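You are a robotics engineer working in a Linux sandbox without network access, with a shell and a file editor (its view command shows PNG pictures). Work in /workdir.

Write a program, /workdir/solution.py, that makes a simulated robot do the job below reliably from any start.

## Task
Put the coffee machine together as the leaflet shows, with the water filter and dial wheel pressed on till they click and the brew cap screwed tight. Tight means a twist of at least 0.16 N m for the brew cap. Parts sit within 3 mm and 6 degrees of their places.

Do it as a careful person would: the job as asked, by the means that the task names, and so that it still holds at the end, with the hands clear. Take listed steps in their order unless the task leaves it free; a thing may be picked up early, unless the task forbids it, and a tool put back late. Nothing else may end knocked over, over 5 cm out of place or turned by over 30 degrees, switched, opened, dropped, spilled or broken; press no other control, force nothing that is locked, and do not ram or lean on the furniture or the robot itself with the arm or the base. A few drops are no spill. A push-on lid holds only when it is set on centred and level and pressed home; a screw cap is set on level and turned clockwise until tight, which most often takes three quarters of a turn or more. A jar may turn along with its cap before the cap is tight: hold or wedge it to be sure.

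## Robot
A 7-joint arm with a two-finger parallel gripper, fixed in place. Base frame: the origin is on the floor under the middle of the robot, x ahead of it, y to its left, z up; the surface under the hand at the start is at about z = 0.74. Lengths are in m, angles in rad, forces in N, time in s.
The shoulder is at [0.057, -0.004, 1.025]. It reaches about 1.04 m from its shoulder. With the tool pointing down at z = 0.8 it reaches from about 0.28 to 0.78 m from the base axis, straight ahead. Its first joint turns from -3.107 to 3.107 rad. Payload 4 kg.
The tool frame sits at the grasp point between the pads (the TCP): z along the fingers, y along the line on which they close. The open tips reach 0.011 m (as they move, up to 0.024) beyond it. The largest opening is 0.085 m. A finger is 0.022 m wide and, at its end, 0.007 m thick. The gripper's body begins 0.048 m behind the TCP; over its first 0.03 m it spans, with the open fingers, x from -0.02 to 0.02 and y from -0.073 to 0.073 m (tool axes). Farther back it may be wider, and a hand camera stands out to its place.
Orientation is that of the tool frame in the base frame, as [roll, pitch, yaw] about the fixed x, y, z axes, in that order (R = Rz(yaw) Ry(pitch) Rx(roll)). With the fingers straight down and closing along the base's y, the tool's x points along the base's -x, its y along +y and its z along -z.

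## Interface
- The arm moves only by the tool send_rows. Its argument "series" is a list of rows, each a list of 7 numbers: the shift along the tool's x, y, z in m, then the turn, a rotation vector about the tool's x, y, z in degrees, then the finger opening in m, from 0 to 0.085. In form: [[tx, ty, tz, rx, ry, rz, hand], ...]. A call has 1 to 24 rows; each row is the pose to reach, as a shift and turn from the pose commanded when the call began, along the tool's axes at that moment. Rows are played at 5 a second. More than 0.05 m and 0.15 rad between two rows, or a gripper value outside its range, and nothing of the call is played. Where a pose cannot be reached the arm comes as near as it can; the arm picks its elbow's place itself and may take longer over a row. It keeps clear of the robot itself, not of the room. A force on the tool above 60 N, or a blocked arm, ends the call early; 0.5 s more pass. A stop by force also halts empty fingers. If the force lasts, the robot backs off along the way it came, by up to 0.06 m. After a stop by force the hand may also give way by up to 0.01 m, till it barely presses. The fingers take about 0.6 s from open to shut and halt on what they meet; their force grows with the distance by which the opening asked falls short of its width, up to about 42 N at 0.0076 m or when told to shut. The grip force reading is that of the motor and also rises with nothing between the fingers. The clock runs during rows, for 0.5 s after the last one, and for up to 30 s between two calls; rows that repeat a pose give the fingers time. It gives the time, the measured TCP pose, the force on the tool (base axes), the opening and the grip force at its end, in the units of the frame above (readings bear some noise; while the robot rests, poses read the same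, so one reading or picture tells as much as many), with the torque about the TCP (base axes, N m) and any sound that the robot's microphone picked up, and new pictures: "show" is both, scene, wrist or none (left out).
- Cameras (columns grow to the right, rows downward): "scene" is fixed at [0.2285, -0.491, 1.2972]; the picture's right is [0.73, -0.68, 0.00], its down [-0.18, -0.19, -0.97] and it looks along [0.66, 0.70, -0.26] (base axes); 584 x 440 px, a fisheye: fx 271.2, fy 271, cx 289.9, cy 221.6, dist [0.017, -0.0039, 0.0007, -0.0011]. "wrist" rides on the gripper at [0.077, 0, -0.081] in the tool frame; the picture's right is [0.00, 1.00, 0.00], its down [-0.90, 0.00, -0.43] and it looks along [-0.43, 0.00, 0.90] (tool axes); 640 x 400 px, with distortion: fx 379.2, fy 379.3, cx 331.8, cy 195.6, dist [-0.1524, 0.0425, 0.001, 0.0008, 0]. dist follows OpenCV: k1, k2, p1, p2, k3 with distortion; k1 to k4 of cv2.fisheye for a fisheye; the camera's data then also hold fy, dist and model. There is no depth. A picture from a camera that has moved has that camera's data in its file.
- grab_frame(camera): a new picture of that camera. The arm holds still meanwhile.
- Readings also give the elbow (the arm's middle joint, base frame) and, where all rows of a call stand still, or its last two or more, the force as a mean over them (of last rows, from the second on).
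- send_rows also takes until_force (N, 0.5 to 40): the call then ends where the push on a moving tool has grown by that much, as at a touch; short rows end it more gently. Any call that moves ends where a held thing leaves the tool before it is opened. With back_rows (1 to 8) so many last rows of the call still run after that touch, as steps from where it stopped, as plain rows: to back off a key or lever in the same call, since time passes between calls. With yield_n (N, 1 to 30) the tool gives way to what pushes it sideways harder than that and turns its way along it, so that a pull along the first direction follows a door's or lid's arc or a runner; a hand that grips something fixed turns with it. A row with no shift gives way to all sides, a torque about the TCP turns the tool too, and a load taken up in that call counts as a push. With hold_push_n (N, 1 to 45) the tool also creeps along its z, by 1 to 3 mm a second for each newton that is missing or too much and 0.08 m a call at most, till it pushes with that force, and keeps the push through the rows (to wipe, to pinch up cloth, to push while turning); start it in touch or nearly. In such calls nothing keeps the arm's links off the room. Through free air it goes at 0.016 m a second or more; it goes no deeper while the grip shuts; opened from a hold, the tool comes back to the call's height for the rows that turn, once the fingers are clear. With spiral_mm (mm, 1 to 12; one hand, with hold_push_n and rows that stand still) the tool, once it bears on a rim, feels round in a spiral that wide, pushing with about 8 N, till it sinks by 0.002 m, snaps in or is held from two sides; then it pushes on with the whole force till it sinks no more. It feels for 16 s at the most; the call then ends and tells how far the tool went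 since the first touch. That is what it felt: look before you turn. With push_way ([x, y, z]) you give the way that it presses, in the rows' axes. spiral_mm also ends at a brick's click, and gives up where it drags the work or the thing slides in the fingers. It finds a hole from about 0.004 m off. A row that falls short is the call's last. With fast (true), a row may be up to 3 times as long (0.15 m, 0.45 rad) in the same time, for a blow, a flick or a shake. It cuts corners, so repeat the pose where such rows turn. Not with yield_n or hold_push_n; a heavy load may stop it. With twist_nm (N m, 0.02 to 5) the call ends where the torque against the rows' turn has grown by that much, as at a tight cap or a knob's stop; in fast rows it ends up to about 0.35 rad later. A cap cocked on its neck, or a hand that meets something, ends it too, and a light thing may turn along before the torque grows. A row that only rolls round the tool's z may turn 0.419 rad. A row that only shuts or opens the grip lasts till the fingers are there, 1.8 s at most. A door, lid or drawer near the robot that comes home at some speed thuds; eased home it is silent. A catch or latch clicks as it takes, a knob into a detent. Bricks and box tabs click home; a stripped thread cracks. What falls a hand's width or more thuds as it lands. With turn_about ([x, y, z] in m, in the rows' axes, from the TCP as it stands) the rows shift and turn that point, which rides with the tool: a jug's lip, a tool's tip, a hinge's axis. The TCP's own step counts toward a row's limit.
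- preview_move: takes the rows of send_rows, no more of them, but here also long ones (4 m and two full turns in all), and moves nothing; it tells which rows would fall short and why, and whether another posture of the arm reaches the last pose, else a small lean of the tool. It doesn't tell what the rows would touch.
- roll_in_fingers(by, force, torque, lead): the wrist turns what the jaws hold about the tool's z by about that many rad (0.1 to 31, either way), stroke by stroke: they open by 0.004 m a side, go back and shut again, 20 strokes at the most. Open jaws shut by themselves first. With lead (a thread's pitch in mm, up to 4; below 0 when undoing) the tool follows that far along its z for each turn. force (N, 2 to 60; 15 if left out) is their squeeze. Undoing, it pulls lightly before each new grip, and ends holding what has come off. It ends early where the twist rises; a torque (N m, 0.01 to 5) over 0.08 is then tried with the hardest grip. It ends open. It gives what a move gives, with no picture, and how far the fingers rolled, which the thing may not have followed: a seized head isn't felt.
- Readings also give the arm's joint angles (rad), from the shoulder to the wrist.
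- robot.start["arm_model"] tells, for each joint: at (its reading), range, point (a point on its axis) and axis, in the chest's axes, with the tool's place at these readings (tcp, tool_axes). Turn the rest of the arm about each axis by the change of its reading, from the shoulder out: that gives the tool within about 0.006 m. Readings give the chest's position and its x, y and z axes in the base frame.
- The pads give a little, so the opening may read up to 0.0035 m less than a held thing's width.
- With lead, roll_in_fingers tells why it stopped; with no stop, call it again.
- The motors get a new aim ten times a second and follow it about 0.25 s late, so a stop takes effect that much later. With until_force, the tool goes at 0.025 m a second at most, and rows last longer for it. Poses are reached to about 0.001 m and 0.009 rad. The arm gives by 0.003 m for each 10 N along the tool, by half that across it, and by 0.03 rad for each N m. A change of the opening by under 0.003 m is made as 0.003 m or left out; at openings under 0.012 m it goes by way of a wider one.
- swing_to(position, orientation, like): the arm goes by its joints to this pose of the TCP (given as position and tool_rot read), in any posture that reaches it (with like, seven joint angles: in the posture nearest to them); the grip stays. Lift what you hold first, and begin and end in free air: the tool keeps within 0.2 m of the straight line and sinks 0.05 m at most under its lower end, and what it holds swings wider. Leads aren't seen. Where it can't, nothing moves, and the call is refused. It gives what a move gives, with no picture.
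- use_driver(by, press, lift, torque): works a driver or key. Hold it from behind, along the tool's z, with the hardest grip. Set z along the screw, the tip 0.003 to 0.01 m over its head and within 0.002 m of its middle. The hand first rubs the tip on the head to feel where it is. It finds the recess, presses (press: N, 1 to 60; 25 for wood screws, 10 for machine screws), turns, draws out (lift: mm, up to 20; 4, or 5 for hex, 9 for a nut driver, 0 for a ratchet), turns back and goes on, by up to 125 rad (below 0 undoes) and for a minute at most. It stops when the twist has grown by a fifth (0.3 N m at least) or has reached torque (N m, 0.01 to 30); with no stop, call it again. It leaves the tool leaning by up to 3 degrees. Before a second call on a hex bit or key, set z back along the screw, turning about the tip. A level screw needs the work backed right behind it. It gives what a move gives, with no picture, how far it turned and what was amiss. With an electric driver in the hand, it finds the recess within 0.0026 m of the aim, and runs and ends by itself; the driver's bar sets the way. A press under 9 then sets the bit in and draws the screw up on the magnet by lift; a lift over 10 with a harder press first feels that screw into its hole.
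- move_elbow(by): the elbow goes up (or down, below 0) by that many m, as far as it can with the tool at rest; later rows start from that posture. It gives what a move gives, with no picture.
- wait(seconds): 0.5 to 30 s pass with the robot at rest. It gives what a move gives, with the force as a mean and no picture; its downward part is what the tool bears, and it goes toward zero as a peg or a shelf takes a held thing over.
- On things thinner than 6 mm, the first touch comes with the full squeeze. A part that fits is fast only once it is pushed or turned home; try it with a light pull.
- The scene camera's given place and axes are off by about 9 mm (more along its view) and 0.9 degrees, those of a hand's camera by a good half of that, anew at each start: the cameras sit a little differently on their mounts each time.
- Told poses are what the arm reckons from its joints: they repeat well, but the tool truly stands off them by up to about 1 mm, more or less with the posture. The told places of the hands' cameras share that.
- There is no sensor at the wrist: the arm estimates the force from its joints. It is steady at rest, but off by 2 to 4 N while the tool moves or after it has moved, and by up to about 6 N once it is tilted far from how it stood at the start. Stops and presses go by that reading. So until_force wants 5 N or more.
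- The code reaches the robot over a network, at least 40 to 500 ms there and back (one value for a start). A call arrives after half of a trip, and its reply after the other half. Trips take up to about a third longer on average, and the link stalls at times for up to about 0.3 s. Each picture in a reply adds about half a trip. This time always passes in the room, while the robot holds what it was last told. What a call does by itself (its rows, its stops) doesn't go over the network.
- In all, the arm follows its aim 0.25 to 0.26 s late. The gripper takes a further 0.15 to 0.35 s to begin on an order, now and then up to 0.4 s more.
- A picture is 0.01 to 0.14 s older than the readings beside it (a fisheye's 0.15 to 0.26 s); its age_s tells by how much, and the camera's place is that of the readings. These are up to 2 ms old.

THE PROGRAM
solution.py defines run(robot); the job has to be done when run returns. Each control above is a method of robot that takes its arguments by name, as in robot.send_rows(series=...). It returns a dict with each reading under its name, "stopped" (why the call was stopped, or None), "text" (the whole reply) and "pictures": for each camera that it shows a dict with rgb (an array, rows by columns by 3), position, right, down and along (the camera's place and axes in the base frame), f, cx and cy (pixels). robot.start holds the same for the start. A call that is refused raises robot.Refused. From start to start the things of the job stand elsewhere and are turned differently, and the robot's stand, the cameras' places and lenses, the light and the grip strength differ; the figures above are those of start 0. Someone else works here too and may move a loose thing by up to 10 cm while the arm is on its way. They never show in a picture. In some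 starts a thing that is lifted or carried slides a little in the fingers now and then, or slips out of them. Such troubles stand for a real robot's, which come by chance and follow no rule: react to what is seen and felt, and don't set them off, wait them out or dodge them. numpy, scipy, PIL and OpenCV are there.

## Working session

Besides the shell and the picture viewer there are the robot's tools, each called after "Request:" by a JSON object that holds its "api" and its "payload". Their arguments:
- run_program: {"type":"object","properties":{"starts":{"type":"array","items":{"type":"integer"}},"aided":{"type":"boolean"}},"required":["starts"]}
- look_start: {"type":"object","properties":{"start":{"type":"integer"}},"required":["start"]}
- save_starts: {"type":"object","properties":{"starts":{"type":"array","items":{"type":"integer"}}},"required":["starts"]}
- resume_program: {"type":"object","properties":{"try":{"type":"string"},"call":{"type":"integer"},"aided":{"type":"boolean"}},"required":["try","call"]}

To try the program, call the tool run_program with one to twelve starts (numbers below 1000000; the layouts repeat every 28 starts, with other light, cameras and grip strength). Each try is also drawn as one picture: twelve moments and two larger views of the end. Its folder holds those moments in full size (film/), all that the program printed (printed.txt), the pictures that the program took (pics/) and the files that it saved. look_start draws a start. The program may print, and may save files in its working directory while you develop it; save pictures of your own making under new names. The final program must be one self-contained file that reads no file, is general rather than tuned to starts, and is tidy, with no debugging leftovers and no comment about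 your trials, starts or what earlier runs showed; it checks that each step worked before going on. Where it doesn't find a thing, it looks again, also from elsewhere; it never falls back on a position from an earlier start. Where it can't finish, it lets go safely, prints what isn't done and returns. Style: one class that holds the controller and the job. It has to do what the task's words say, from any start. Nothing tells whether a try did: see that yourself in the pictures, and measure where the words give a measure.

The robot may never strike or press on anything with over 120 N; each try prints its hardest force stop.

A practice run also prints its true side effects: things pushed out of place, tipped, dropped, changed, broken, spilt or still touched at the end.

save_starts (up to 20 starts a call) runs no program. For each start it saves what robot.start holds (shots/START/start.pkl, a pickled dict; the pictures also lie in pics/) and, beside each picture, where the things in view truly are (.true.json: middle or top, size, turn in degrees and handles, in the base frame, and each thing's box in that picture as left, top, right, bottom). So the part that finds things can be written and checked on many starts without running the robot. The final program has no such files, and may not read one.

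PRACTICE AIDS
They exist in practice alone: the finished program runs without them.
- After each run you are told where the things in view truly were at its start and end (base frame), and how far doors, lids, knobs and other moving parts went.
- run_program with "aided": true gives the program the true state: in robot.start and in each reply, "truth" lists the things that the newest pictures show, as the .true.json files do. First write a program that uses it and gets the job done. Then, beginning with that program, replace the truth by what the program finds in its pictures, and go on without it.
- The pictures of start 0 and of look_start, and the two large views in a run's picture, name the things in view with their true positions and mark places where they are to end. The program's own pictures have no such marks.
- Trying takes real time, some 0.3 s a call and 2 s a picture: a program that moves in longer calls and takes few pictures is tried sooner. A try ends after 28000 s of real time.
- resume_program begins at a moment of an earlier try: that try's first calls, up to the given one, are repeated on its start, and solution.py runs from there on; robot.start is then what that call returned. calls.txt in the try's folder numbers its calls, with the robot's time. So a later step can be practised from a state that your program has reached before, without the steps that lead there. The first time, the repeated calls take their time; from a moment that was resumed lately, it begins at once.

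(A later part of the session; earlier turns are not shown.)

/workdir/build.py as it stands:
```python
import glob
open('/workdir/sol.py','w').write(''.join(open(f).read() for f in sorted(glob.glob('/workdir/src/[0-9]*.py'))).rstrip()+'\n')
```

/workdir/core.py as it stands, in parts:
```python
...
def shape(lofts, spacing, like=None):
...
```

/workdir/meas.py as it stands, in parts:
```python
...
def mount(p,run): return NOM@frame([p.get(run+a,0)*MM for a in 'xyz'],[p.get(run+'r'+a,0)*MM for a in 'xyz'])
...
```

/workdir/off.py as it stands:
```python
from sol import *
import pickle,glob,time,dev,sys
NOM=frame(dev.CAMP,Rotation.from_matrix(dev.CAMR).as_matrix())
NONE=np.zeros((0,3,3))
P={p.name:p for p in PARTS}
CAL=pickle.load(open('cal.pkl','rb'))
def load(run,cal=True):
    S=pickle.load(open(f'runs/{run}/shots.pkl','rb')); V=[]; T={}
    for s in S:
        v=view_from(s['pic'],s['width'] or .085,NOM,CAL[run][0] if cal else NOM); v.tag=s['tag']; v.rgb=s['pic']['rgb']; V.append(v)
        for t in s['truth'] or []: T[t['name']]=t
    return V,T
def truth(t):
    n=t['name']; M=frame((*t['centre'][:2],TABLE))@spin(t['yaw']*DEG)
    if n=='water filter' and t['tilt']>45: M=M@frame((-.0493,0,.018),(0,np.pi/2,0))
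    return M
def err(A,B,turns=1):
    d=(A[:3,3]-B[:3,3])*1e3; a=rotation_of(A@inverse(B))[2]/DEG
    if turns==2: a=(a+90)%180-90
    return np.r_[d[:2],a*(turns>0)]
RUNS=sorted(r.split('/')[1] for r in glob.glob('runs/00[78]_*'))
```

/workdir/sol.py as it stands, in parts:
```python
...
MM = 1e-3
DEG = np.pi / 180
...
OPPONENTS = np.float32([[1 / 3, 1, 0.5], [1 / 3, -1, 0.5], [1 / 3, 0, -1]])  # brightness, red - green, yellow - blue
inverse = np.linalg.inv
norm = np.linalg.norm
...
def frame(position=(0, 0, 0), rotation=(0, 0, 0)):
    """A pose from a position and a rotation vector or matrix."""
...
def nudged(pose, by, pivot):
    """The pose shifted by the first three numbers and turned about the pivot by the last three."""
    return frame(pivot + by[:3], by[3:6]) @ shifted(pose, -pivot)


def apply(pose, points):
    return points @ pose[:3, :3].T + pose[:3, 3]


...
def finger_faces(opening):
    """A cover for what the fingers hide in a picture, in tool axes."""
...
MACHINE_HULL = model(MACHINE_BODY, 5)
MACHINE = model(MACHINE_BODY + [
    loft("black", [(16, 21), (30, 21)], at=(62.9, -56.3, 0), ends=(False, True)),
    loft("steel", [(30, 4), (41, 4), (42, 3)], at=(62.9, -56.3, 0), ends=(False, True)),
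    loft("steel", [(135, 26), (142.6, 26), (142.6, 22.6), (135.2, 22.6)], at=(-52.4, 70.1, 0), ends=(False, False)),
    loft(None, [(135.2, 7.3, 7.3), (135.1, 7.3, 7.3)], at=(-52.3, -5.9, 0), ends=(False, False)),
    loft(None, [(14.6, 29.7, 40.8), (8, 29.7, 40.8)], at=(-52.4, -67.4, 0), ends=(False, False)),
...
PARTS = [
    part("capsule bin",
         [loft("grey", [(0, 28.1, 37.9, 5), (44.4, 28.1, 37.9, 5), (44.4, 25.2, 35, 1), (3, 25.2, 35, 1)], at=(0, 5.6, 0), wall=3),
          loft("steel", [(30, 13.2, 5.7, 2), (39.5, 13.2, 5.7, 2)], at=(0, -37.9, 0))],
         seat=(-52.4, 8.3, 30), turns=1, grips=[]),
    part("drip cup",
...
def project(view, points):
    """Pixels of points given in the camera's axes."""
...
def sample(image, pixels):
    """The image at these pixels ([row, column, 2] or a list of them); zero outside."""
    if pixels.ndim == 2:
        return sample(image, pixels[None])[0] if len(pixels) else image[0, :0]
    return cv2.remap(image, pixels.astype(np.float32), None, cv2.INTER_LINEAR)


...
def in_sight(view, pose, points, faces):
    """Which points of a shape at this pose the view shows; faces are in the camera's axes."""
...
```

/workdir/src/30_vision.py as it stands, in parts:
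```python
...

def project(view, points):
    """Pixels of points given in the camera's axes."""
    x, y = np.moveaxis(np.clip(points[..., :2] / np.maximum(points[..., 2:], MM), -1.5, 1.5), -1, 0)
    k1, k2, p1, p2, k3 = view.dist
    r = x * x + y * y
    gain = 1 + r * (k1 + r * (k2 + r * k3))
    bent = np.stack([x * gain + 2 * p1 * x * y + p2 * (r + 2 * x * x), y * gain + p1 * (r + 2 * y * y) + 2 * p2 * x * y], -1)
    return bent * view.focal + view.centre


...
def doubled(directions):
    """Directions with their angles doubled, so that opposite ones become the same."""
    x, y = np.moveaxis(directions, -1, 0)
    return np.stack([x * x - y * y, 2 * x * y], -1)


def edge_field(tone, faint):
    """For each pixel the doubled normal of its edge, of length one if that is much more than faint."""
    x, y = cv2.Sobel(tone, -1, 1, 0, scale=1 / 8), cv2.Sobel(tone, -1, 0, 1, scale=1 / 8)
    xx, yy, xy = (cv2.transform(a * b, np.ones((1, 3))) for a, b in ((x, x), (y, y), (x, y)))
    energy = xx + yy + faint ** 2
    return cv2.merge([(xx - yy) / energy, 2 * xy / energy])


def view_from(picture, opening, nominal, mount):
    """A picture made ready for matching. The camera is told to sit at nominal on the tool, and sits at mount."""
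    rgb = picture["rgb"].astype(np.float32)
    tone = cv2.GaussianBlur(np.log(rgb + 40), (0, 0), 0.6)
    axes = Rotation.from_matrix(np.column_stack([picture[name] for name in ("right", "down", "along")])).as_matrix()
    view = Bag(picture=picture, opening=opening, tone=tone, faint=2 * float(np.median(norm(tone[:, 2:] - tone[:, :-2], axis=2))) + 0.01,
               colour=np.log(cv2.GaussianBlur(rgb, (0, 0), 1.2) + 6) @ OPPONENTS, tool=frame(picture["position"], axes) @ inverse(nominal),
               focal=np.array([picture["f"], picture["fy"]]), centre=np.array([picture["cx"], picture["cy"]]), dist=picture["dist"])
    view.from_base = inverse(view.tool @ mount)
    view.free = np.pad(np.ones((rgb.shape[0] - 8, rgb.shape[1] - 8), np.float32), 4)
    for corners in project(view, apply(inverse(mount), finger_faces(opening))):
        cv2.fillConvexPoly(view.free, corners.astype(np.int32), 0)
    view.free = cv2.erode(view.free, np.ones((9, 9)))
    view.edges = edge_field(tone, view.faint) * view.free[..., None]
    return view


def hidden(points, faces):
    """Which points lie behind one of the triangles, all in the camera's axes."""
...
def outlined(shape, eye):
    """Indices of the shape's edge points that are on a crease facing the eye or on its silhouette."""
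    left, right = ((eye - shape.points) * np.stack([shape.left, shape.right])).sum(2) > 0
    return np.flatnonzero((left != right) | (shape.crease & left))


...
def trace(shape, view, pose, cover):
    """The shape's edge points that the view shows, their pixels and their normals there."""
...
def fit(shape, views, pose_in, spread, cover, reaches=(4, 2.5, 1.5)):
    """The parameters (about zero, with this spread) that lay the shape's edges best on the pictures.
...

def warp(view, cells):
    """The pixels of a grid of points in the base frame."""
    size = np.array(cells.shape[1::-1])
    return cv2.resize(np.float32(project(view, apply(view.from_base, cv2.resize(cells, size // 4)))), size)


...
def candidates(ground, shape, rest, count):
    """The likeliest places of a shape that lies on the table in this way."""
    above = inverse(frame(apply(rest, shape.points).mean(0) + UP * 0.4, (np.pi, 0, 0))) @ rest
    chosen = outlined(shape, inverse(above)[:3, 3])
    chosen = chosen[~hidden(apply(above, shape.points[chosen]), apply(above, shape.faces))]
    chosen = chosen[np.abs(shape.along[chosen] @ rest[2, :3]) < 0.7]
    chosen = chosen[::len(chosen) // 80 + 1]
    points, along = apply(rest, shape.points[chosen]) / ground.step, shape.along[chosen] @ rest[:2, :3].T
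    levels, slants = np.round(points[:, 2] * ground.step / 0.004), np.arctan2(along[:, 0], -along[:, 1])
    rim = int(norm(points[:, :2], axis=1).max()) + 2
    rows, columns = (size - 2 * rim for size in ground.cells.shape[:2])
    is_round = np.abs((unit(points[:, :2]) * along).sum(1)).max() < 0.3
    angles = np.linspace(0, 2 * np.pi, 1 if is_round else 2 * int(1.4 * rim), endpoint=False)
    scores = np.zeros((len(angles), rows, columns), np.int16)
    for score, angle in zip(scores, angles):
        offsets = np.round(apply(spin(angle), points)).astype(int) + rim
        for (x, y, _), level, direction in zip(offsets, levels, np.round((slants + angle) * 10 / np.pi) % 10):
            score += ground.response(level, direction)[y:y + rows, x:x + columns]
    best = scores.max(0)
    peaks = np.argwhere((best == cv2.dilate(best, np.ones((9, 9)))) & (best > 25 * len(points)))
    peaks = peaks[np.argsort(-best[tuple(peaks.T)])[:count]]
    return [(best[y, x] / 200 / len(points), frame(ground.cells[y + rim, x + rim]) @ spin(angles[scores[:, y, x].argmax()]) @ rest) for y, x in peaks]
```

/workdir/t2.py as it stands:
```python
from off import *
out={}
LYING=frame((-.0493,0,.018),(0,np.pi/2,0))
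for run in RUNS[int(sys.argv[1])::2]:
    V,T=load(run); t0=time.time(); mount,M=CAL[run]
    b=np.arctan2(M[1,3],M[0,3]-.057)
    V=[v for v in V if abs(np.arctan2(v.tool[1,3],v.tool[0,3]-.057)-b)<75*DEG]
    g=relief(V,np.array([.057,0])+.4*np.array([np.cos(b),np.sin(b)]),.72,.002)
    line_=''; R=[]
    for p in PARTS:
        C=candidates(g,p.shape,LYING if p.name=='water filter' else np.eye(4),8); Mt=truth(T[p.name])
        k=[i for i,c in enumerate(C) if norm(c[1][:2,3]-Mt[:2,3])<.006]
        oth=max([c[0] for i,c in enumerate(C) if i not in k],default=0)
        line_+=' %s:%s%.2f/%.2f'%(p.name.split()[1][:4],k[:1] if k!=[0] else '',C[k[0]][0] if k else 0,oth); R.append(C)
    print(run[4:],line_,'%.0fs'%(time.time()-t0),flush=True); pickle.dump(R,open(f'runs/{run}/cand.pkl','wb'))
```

View /workdir/a.png

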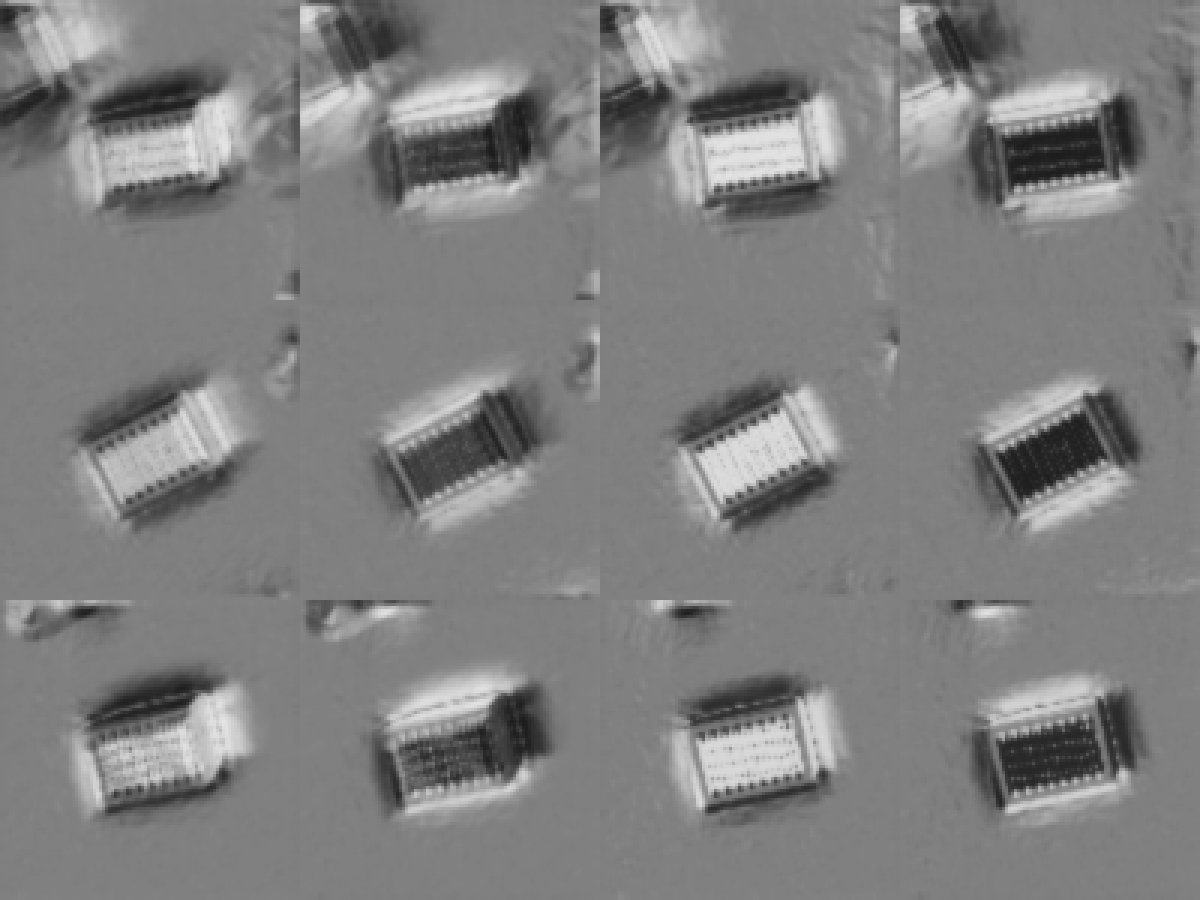

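```bash
cd /workdir && python3 - <<'EOF'
s=open('src/30_vision.py').read()
a=s.index('def edge_field('); b=s.index('def view_from(')
s=s[:a]+'''def edge_field(tone, faint):
    """For each pixel the doubled normal of its edge; short where that is faint or as soft as a shadow."""
    x, y = cv2.Sobel(tone, -1, 1, 0, scale=1 / 8), cv2.Sobel(tone, -1, 0, 1, scale=1 / 8)
    xx, yy, xy = (cv2.transform(a * b, np.ones((1, 3))) for a, b in ((x, x), (y, y), (x, y)))
    slope = np.sqrt(xx + yy) + 1e-6
    weight = np.clip(2.5 - 2.2 * cv2.GaussianBlur(slope, (0, 0), 2) / slope, 0, 1) / (xx + yy + faint ** 2)
    return cv2.merge([(xx - yy) * weight, 2 * xy * weight])


'''+s[b:]
a=s.index('    above = inverse(frame(apply(rest'); b=s.index('    chosen = chosen[np.abs(shape.along')
s=s[:a]+'''    chosen = []
    for aside in ((0.15, 0.05), (-0.05, 0.15), (-0.15, -0.05), (0.05, -0.15)):
        above = inverse(frame((*aside, 0.45), (np.pi, 0, 0))) @ rest
        outer = outlined(shape, inverse(above)[:3, 3])
        chosen += list(outer[~hidden(apply(above, shape.points[outer]), apply(above, shape.faces))])
    chosen = np.sort(chosen)
'''+s[b:]
s=s.replace("chosen = chosen[::len(chosen) // 80 + 1]","chosen = chosen[np.linspace(0, len(chosen) - 1, 120).astype(int)]").replace("(best > 25 * len(points))","(best > 12 * len(points))")
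open('src/30_vision.py','w').write(s)
s=open('t2.py').read()
s=s.replace("V=[v for v in V if abs","V=[v for v in V if v.tag!='cal' and abs")
open('t2.py','w').write(s)
EOF
python3 build.py; export OMP_NUM_THREADS=1 OPENBLAS_NUM_THREADS=1; (timeout 400 python3 t2.py 0 > o0.txt &) ; timeout 400 python3 t2.py 1 > o1.txt; sleep 5; cat o0.txt o1.txt
```

```text
start0  bin:[1]0.37/0.38 cup:0.51/0.32 grid:0.39/0.17 whee:0.50/0.36 tank:0.29/0.24 filt:0.38/0.26 lid:0.55/0.28 cham:0.37/0.18 caps:0.44/0.40 cap:0.36/0.26 spou:0.38/0.33 5s
start3  bin:[1]0.37/0.37 cup:0.55/0.32 grid:0.37/0.17 whee:[1]0.45/0.45 tank:0.34/0.27 filt:0.50/0.34 lid:0.57/0.31 cham:0.36/0.23 caps:0.42/0.34 cap:0.39/0.26 spou:0.60/0.35 5s
start1  bin:0.41/0.38 cup:0.51/0.27 grid:0.42/0.19 whee:0.56/0.42 tank:0.30/0.27 filt:0.42/0.26 lid:0.54/0.27 cham:0.42/0.23 caps:0.44/0.43 cap:0.41/0.25 spou:0.41/0.35 5s
start12  bin:[1]0.34/0.41 cup:0.53/0.33 grid:0.39/0.17 whee:0.55/0.48 tank:0.30/0.29 filt:0.47/0.28 lid:0.52/0.31 cham:0.36/0.20 caps:0.48/0.41 cap:0.39/0.25 spou:0.57/0.36 5s
start2  bin:0.38/0.37 cup:0.52/0.30 grid:0.46/0.17 whee:0.54/0.44 tank:0.33/0.29 filt:0.48/0.33 lid:0.56/0.28 cham:0.40/0.21 caps:0.44/0.42 cap:0.38/0.22 spou:0.52/0.34 5s
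start7  bin:[1]0.34/0.35 cup:0.54/0.26 grid:0.40/0.18 whee:0.49/0.46 tank:0.27/0.27 filt:0.44/0.24 lid:[0]0.54/0.29 cham:0.32/0.22 caps:0.45/0.38 cap:0.42/0.22 spou:0.54/0.36 5s
start13  bin:0.38/0.38 cup:0.50/0.33 grid:0.37/0.17 whee:0.56/0.50 tank:0.30/0.26 filt:0.43/0.28 lid:0.56/0.34 cham:0.33/0.22 caps:[1]0.51/0.51 cap:0.34/0.24 spou:[2]0.33/0.37 5s
start6  bin:[2]0.37/0.39 cup:0.47/0.35 grid:0.40/0.15 whee:0.52/0.30 tank:0.30/0.24 filt:0.45/0.29 lid:0.54/0.28 cham:0.37/0.22 caps:[1]0.39/0.41 cap:0.36/0.25 spou:0.50/0.35 5s
start11  bin:[1]0.33/0.33 cup:0.48/0.30 grid:0.45/0.38 whee:0.58/0.30 tank:0.32/0.28 filt:0.45/0.29 lid:0.56/0.24 cham:0.37/0.24 caps:0.44/0.43 cap:0.36/0.24 spou:0.43/0.33 5s
start15  bin:[2]0.33/0.40 cup:0.46/0.29 grid:0.37/0.16 whee:0.56/0.49 tank:[]0.00/0.25 filt:0.44/0.27 lid:0.52/0.28 cham:0.33/0.19 caps:0.52/0.46 cap:[1]0.30/0.31 spou:0.48/0.38 5s
start4  bin:[2]0.36/0.36 cup:0.43/0.30 grid:0.36/0.17 whee:0.48/0.45 tank:0.28/0.24 filt:0.49/0.26 lid:0.52/0.27 cham:0.42/0.22 caps:0.48/0.34 cap:0.33/0.20 spou:0.55/0.35 5s
start8  bin:0.35/0.34 cup:0.44/0.29 grid:0.42/0.17 whee:0.54/0.51 tank:0.32/0.27 filt:0.47/0.29 lid:0.56/0.25 cham:0.34/0.20 caps:0.54/0.45 cap:[0]0.38/0.24 spou:0.43/0.35 5s
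```

```bash
cd /workdir && cat > t4.py <<'EOF'
from off import *
from collections import defaultdict
D=defaultdict(list); dice=np.random.default_rng(0)
for run in RUNS:
    V,T=load(run); mount,M=CAL[run]
    # table colour: points on the table near the machine
    ring=np.array([(r*np.cos(a),r*np.sin(a),0) for r in (.2,.23,.26) for a in np.linspace(0,6.28,120)])+M[:3,3]
    tc=[]
    for v in V:
        px=project(v,apply(v.from_base,ring)); ok=sample(v.free,px)>.9
        if ok.sum()>60: tc.append(np.median(sample(v.colour,px[ok]),0))
    chroma=np.median(tc,0); print(run,chroma.round(2),np.std(tc,0).round(3))
    for v in V:
        c=v.colour[::4,::4].reshape(-1,3); ok=norm(c[:,1:]-chroma[1:],axis=1)<.05
        if ok.mean()<.1: continue
        ref=np.r_[np.median(c[ok,0]),chroma[1:]]
        px=project(v,apply(v.from_base,ring)); k=sample(v.free,px)>.9
        if k.any(): D['table'].append(sample(v.colour,px[k])-ref)
        things=[(p.name,p.shape,truth(T[p.name])) for p in PARTS]+[('machine',MACHINE,M)]
        faces=np.concatenate([apply(v.from_base@m,s.faces) for n,s,m in things])
        for n,s,m in things:
            for col,pts in s.spots:
                k=in_sight(v,v.from_base@m,pts,faces)
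                if k.any(): D[col+' '+n.split()[-1]].append(sample(v.colour,project(v,apply(v.from_base@m,pts[k])))-ref)
for k in sorted(D):
    x=np.concatenate(D[k]); print('%-15s'%k,'%6d'%len(x),*[np.percentile(x[:,i],[5,25,50,75,95]).round(2) for i in range(3)])
EOF
python3 t4.py
```

```text
007_start0 [4.64 0.13 0.24] [0.106 0.035 0.066]
007_start13 [4.81 0.12 0.3 ] [0.121 0.01  0.033]
007_start3 [4.94 0.1  0.3 ] [0.069 0.005 0.014]
007_start6 [4.66 0.13 0.29] [0.068 0.002 0.005]
008_start1 [4.78 0.15 0.34] [0.062 0.005 0.01 ]
008_start11 [4.74 0.17 0.34] [0.155 0.006 0.013]
008_start12 [4.85 0.13 0.3 ] [0.083 0.003 0.008]
008_start15 [4.75 0.15 0.35] [0.059 0.005 0.008]
008_start2 [4.7  0.09 0.29] [0.088 0.007 0.018]
008_start4 [4.78 0.14 0.35] [0.05  0.002 0.008]
008_start7 [4.74 0.13 0.34] [0.054 0.005 0.012]
008_start8 [4.98 0.17 0.34] [0.053 0.003 0.016]
black cap         3805 [-1.6  -1.28 -0.95 -0.64 -0.33] [-0.02 -0.    0.01  0.02  0.04] [-0.07 -0.03  0.    0.03  0.07]
black cup        15464 [-2.59 -1.68 -1.25 -0.89 -0.48] [-0.11 -0.08 -0.06 -0.01  0.03] [-0.27 -0.23 -0.19 -0.05  0.05]
black grid          85 [-1.   -0.79 -0.65 -0.47 -0.21] [-0.02 -0.    0.01  0.01  0.02] [-0.04 -0.01  0.02  0.03  0.06]
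black lid         8295 [-1.67 -1.26 -1.13 -0.97 -0.54] [-0.1  -0.08 -0.07 -0.05 -0.  ] [-0.23 -0.21 -0.19 -0.16 -0.02]
black machine    10354 [-1.58 -1.12 -0.91 -0.65 -0.38] [-0.09 -0.07 -0.05 -0.03  0.03] [-0.24 -0.2  -0.15 -0.09  0.  ]
black spout        238 [-1.65 -1.23 -0.96 -0.71 -0.42] [-0.19  0.01  0.02  0.03  0.05] [-0.29  0.02  0.05  0.08  0.14]
blue filter       2265 [-0.73 -0.55 -0.44 -0.32 -0.15] [-0.63 -0.53 -0.36 -0.21 -0.1 ] [-0.93 -0.84 -0.64 -0.44 -0.25]
clear tank       34921 [-0.52 -0.36 -0.29 -0.19 -0.07] [-0.22 -0.18 -0.12 -0.07 -0.03] [-0.32 -0.26 -0.18 -0.11 -0.03]
gold chamber      4921 [-1.35 -0.94 -0.71 -0.47 -0.01] [0.05 0.12 0.2  0.25 0.34] [0.12 0.42 0.83 1.22 1.53]
grey bin         16932 [-1.72 -1.08 -0.75 -0.47 -0.17] [-0.12 -0.11 -0.09 -0.03  0.  ] [-0.27 -0.25 -0.21 -0.09 -0.02]
purple capsule    3690 [-1.2  -0.96 -0.69 -0.35  0.04] [0.05 0.15 0.36 0.5  0.62] [-0.79 -0.67 -0.43 -0.2  -0.09]
red machine      21231 [-1.82 -1.28 -0.84 -0.54 -0.1 ] [0.13 0.36 0.67 0.95 1.33] [-0.09  0.14  0.27  0.4   0.64]
steel bin          881 [-0.88 -0.43 -0.25  0.05  0.63] [-0.12 -0.09 -0.04 -0.01  0.01] [-0.29 -0.21 -0.12 -0.03  0.01]
steel cap         4459 [-0.58 -0.32 -0.16  0.14  0.65] [-0.12 -0.09 -0.07 -0.04  0.  ] [-0.28 -0.21 -0.16 -0.1  -0.03]
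steel grid        6797 [-0.69 -0.39 -0.16  0.23  0.61] [-0.14 -0.09 -0.08 -0.06 -0.01] [-0.3  -0.23 -0.19 -0.15 -0.03]
steel machine     4239 [-1.46 -0.95 -0.62 -0.34  0.08] [-0.09 -0.07  0.01  0.23  0.67] [-0.23 -0.19 -0.15 -0.01  0.25]
steel spout       6564 [-0.6  -0.31 -0.14 -0.01  0.69] [-0.11 -0.08 -0.06 -0.01  0.01] [-0.28 -0.17 -0.13 -0.03  0.02]
steel wheel       3289 [-0.54 -0.32 -0.08  0.12  0.63] [-0.13 -0.07 -0.04 -0.    0.02] [-0.28 -0.16 -0.1  -0.01  0.03]
table            28615 [-1.39 -0.23 -0.02  0.06  0.19] [-0.11 -0.02  0.    0.01  0.26] [-0.21 -0.04  0.    0.02  0.06]
white filter      5157 [-0.49 -0.12  0.12  0.28  0.39] [-0.11 -0.08 -0.07 -0.05 -0.03] [-0.24 -0.18 -0.15 -0.12 -0.06]
```

```bash
cd /workdir && python3 - <<'EOF'
s=open('src/30_vision.py').read()
s=s.replace('''def project(view, points):''','''COLOURS = {  # ranges of brightness, red - green and yellow - blue, as logarithms relative to the table
    "table": ((-0.6, 0.3), (-0.03, 0.04), (-0.05, 0.09)),
    "black": ((-4.0, -0.6), (-0.13, 0.05), (-0.3, 0.08)),
    "grey": ((-1.9, -0.2), (-0.14, 0.0), (-0.3, 0.0)),
    "steel": ((-0.7, 1.0), (-0.15, 0.02), (-0.32, 0.0)),
    "white": ((-0.3, 0.6), (-0.12, -0.02), (-0.26, -0.06)),
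    "clear": ((-0.7, -0.05), (-0.3, -0.04), (-0.4, -0.05)),
    "blue": ((-1.2, 0.1), (-0.9, -0.18), (-1.2, -0.35)),
    "gold": ((-1.8, 0.6), (0.03, 0.4), (0.3, 2.0)),
    "purple": ((-1.6, 0.4), (0.08, 0.8), (-1.0, -0.12)),
    "red": ((-2.2, 0.1), (0.22, 1.8), (-0.1, 0.7)),
}
USUAL_TABLE = np.float32([4.75, 0.13, 0.31])


def likeness(colours, name):
    """One for colours in the range of that name, falling to zero outside it."""
    low, high = np.float32(COLOURS[name]).T
    beyond = np.maximum(np.maximum(low - colours, colours - high), 0) / np.float32([0.2, 0.025, 0.04])
    return np.exp(-(beyond ** 2).sum(-1))


def table_colour(colours, guess):
    """The commonest colour near the guess."""
    colours = colours[::4, ::4].reshape(-1, 3)
    for width in (2, 1.5, 1, 1):
        near = norm((colours - guess) / (0.5, 0.04, 0.06), axis=1) < width
        if near.mean() > 0.04:
            guess = np.median(colours[near], 0)
    return guess


def project(view, points):''')
s=s.replace('''def view_from(picture, opening, nominal, mount):
    """A picture made ready for matching. The camera is told to sit at nominal on the tool, and sits at mount."""
''','''def view_from(picture, opening, camera):
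    """A picture made ready for matching."""
''')
a=s.index('    view = Bag(picture=picture'); b=s.index('    view.free = cv2.erode')
s=s[:a]+'''    colour = np.log(cv2.GaussianBlur(rgb, (0, 0), 1.2) + 6) @ OPPONENTS
    table = table_colour(colour, camera.table)
    tool = frame(picture["position"], axes) @ inverse(camera.told)
    view = Bag(picture=picture, opening=opening, tool=tool, from_base=inverse(tool @ camera.mount), table=table, colour=colour - table,
               tone=tone, faint=2 * float(np.median(norm(tone[:, 2:] - tone[:, :-2], axis=2))) + 0.01, dist=picture["dist"],
               focal=np.array([picture["f"], picture["fy"]]), centre=np.array([picture["cx"], picture["cy"]]),
               free=np.pad(np.ones((rgb.shape[0] - 8, rgb.shape[1] - 8), np.float32), 4))
    for corners in project(view, apply(inverse(camera.mount), finger_faces(opening))):
        cv2.fillConvexPoly(view.free, corners.astype(np.int32), 0)
'''+s[b:]
s=s.replace('''def warp(view, cells):''','''def judge(shape, views, pose_in, cover):
    """How well the pictures bear a pose out: by edges, by colours, and how many edge points they show."""
    edges, colours = [], [[] for _ in shape.spots]
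    for view in views:
        pose, faces = pose_in(view), cover(view)
        _, pixels, normals = trace(shape, view, pose, faces)
        if len(pixels) > 8:
            edges += list(np.max([(sample(view.edges, pixels + aside * normals) * doubled(normals)).sum(1) for aside in (-1, 0, 1)], 0))
            faces = np.concatenate([apply(pose, shape.faces), faces])
            for seen, (colour, spots) in zip(colours, shape.spots):
                spots = apply(pose, spots[in_sight(view, pose, spots, faces)])
                seen += list(likeness(sample(view.colour, project(view, spots)), colour))
    weights = np.sqrt([len(seen) for seen in colours]) + 1e-9
    colour = np.exp(weights @ np.log([(sum(seen) + 0.5) / (len(seen) + 1) for seen in colours]) / weights.sum())
    edge = sum(edges) / (len(edges) + 15)
    return Bag(edge=edge, colour=colour, count=len(edges), score=edge * colour)


def warp(view, cells):''')
open('src/30_vision.py','w').write(s)
s=open('off.py').read()
s=s.replace("NOM,CAL[run][0] if cal else NOM)","Bag(told=NOM,mount=CAL[run][0] if cal else NOM,table=USUAL_TABLE))")
open('off.py','w').write(s)
EOF
python3 build.py
cat > t5.py <<'EOF'
from off import *
for run in RUNS[int(sys.argv[1])::2]:
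    V,T=load(run); t0=time.time(); mount,M=CAL[run]; R=pickle.load(open(f'runs/{run}/cand.pkl','rb'))
    cov={id(v):apply(v.from_base@M,MACHINE_HULL.faces) for v in V}; cover=lambda v:cov[id(v)]
    o=''
    for p,C in zip(PARTS,R):
        Mt=truth(T[p.name]); res=[]
        for sc,c in C[:6]:
            near=[v for v in V if norm((v.tool@mount)[:2,3]-c[:2,3])<.4]
            piv=apply(c,p.shape.points).mean(0)
            for flip in ((0,np.pi) if p.turns==1 else (0,)):
                c2=nudged(c,np.r_[0,0,0,0,0,flip],piv)
                x=fit(p.shape,near,lambda v,x:v.from_base@nudged(c2,x,piv),np.r_[3*MM,3*MM,0,0,0,4*DEG],cover,(3,2))
                c2=nudged(c2,x,piv); j=judge(p.shape,near,lambda v:v.from_base@c2,cover)
                e=err(c2,Mt,p.turns if p.name!='water filter' else 1); good=norm(e[:2])<5 and abs(e[2])<10
                on=[n.split()[-1] for n,t in T.items() if norm(np.array(t['centre'][:2])-piv[:2])<max(t['size'])*.6]
                res.append((j.score,j.edge,j.colour,good,e,on))
        res.sort(key=lambda r:-r[0]); g=[r for r in res if r[3]]; b=[r for r in res if not r[3]]
        o+='\n  %-8s'%p.name.split()[-1]+(' %.2f=%.2f*%.2f'%g[0][:3]+' %s'%g[0][4].round(1) if g else ' none')+' | '+' '.join('%.2f=%.2f*%.2f'%r[:3]+''.join(r[5]) for r in b[:2])
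    print(run[4:],'%.0fs'%(time.time()-t0),np.array([v.table for v in V]).std(0).round(2),o,flush=True)
EOF
export OMP_NUM_THREADS=1 OPENBLAS_NUM_THREADS=1; (timeout 500 python3 t5.py 0 > o0.txt &) ; timeout 500 python3 t5.py 1 > o1.txt; sleep 8; cat o0.txt o1.txt | grep start; cat o0.txt o1.txt | grep -v start | sort -s -k1,1 -k2,2 | awk '{c[$1]++; if(c[$1]<=3) print}'; echo; cat o0.txt o1.txt | grep -v start | awk -F'|' '{split($1,a," "); print a[1], $2}' | sort -k1,1 -k2,2r | awk '{c[$1]++; if(c[$1]<=2) print}'
```

```text
start0 4s [0.07 0.   0.01] 
start3 4s [0.11 0.01 0.01] 
start1 5s [0.05 0.01 0.03] 
start12 4s [0.09 0.   0.01] 
start2 4s [0.07 0.01 0.01] 
start7 5s [0.06 0.02 0.04] 
start13 4s [0.08 0.   0.01] 
start6 4s [0.08 0.01 0.01] 
start11 5s [0.12 0.02 0.03] 
start15 5s [0.06 0.03 0.05] 
start4 4s [0.05 0.03 0.05] 
start8 5s [0.06 0.02 0.04] 
  bin      0.50=0.51*0.99 [-0.  -0.6 -1. ] | 0.45=0.49*0.92bin 0.31=0.41*0.74cupleaflet
  bin      0.54=0.54*0.99 [ 1.5  0.  -0.7] | 0.52=0.53*0.99bin 0.34=0.42*0.81cup
  bin      0.54=0.55*0.99 [0.3 0.1 0.1] | 0.49=0.50*0.97bin 0.48=0.50*0.97bin
  cap      0.54=0.60*0.90 [-0.4  0.2  0. ] | 0.07=0.28*0.25cupleaflet 0.07=0.24*0.29machine
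  cap      0.56=0.66*0.85 [0.3 0.8 0. ] | 0.14=0.27*0.52grid 0.07=0.32*0.24leaflet
  cap      0.57=0.62*0.93 [0.1 1.2 0. ] | 0.19=0.34*0.55grid 0.16=0.34*0.47grid
  capsule  0.66=0.73*0.90 [ 0.1 -0.2 -0. ] | 0.02=0.19*0.09leaflet 0.01=0.40*0.02leaflet
  capsule  0.74=0.80*0.93 [-0.8  0.8  0. ] | 0.02=0.44*0.05leaflet 0.01=0.44*0.02leaflet
  capsule  0.74=0.80*0.93 [-0.7 -0.3 -0. ] | 0.08=0.30*0.27leaflet 0.01=0.37*0.02leaflet
  chamber  0.47=0.58*0.81 [1.  0.7 0. ] | 0.00=0.28*0.00leaflet 0.00=0.20*0.00leaflet
  chamber  0.55=0.63*0.87 [-0.2 -0.7  0. ] | 0.00=0.27*0.00leaflet 0.00=0.23*0.00leaflet
  chamber  0.56=0.63*0.88 [ 0.1  2.7 -0. ] | 0.00=0.32*0.00cap 0.00=0.22*0.00leaflet
  cup      0.62=0.67*0.93 [ 0.2  0.9 -0.5] | 0.32=0.41*0.78bin 0.31=0.37*0.82lid
  cup      0.66=0.74*0.89 [-0.4  1.2  0.4] | 0.33=0.36*0.91lid 0.26=0.35*0.75binleaflet
  cup      0.66=0.75*0.89 [ 0.8  0.2 -0.4] | 0.31=0.39*0.78cup 0.27=0.35*0.77bin
  filter   0.54=0.61*0.90 [-0.6  0.9 -0. ] | 0.07=0.29*0.22leaflet 0.02=0.39*0.06filter
  filter   0.57=0.61*0.93 [ 1.1 -0.8 -0.6] | 0.03=0.25*0.12leaflet 0.03=0.37*0.07filter
  filter   0.57=0.66*0.86 [0.6 2.  0.2] | 0.06=0.29*0.22leaflet 0.05=0.33*0.14
  grid     0.59=0.72*0.82 [ 1.6 -0.6  0.1] | 0.19=0.23*0.85filter 0.18=0.22*0.82filter
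  grid     0.68=0.70*0.98 [-0.8 -0.6  0.3] | 0.19=0.27*0.70leaflet 0.18=0.24*0.75leaflet
  grid     0.70=0.70*0.99 [ 2.8 -2.4  0.1] | 0.23=0.28*0.80leaflet 0.20=0.28*0.73bin
  lid      0.64=0.71*0.89 [ 1.  -1.3  0. ] | 0.43=0.44*0.98cupleaflet 0.40=0.40*0.99machine
  lid      0.72=0.73*0.98 [-0.1 -1.   0.4] | 0.38=0.39*0.97cup 0.34=0.37*0.91machine
  lid      0.73=0.75*0.97 [-0.5  0.3  0.6] | 0.37=0.38*0.98cupleaflet 0.34=0.35*0.96cupleaflet
  spout    0.49=0.50*0.98 [ 0.5 -0.9  0.2] | 0.40=0.43*0.94leaflet 0.35=0.38*0.94spout
  spout    0.55=0.58*0.95 [-0.1  0.7  0.5] | 0.40=0.43*0.95spout 0.20=0.35*0.57leaflet
  spout    0.57=0.62*0.93 [ 0.7 -0.8 -0.6] | 0.44=0.45*0.98spout 0.23=0.40*0.56machine
  tank     0.40=0.41*0.98 [ 0.4 -0.6 -0.3] | 0.09=0.19*0.47 0.06=0.40*0.16leaflet
  tank     0.40=0.41*0.99 [ 0.4 -0.7  0.1] | 0.09=0.18*0.49bin 0.08=0.38*0.21leaflet
  tank     0.44=0.45*0.99 [ 0.2 -1.2 -0. ] | 0.09=0.26*0.36 0.05=0.25*0.20leaflet
  wheel    0.45=0.53*0.86 [-0.   0.1 -0. ] | 0.36=0.47*0.77leaflet 0.11=0.32*0.33machine
  wheel    0.58=0.67*0.87 [-0.6 -0.2 -0. ] | 0.25=0.35*0.70leaflet 0.21=0.25*0.83leaflet
  wheel    0.64=0.66*0.98 [-0.1  1.5  0. ] | 0.24=0.34*0.69 0.12=0.28*0.42leaflet

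bin  0.60=0.64*0.93bin 0.47=0.54*0.88cupleaflet
bin  0.57=0.61*0.93bin 0.57=0.61*0.93bin
cap  0.23=0.31*0.75bin 0.10=0.23*0.46cup
cap  0.22=0.34*0.66bin 0.18=0.36*0.51grid
capsule  0.12=0.36*0.32leaflet 0.01=0.43*0.03leaflet
capsule  0.12=0.31*0.38leaflet 0.01=0.29*0.02leaflet
chamber  0.07=0.21*0.33chamber 0.00=0.26*0.00bin
chamber  0.01=0.17*0.08machine 0.00=0.26*0.00leaflet
cup  0.43=0.45*0.97machine 0.37=0.41*0.90lid
cup  0.40=0.41*0.98machine 0.38=0.44*0.87cup
filter  0.13=0.58*0.22filter 0.02=0.36*0.07leaflet
filter  0.10=0.53*0.20filter 0.02=0.25*0.09filter
grid  0.65=0.68*0.95grid 0.11=0.18*0.60
grid  0.28=0.31*0.91leaflet 0.14=0.27*0.52bin
lid  0.43=0.44*0.98machine 0.42=0.43*0.99cup
lid  0.43=0.44*0.98cupleaflet 0.40=0.40*0.99machine
spout  0.62=0.74*0.84spout 0.44=0.52*0.84spout
spout  0.62=0.73*0.85spout 0.44=0.48*0.91leaflet
tank  0.13=0.26*0.49 0.11=0.25*0.44
tank  0.12=0.34*0.36leaflet 0.07=0.26*0.28leaflet
wheel  0.43=0.48*0.91leaflet 0.28=0.29*0.98filter
wheel  0.36=0.47*0.77leaflet 0.11=0.32*0.33machine
```

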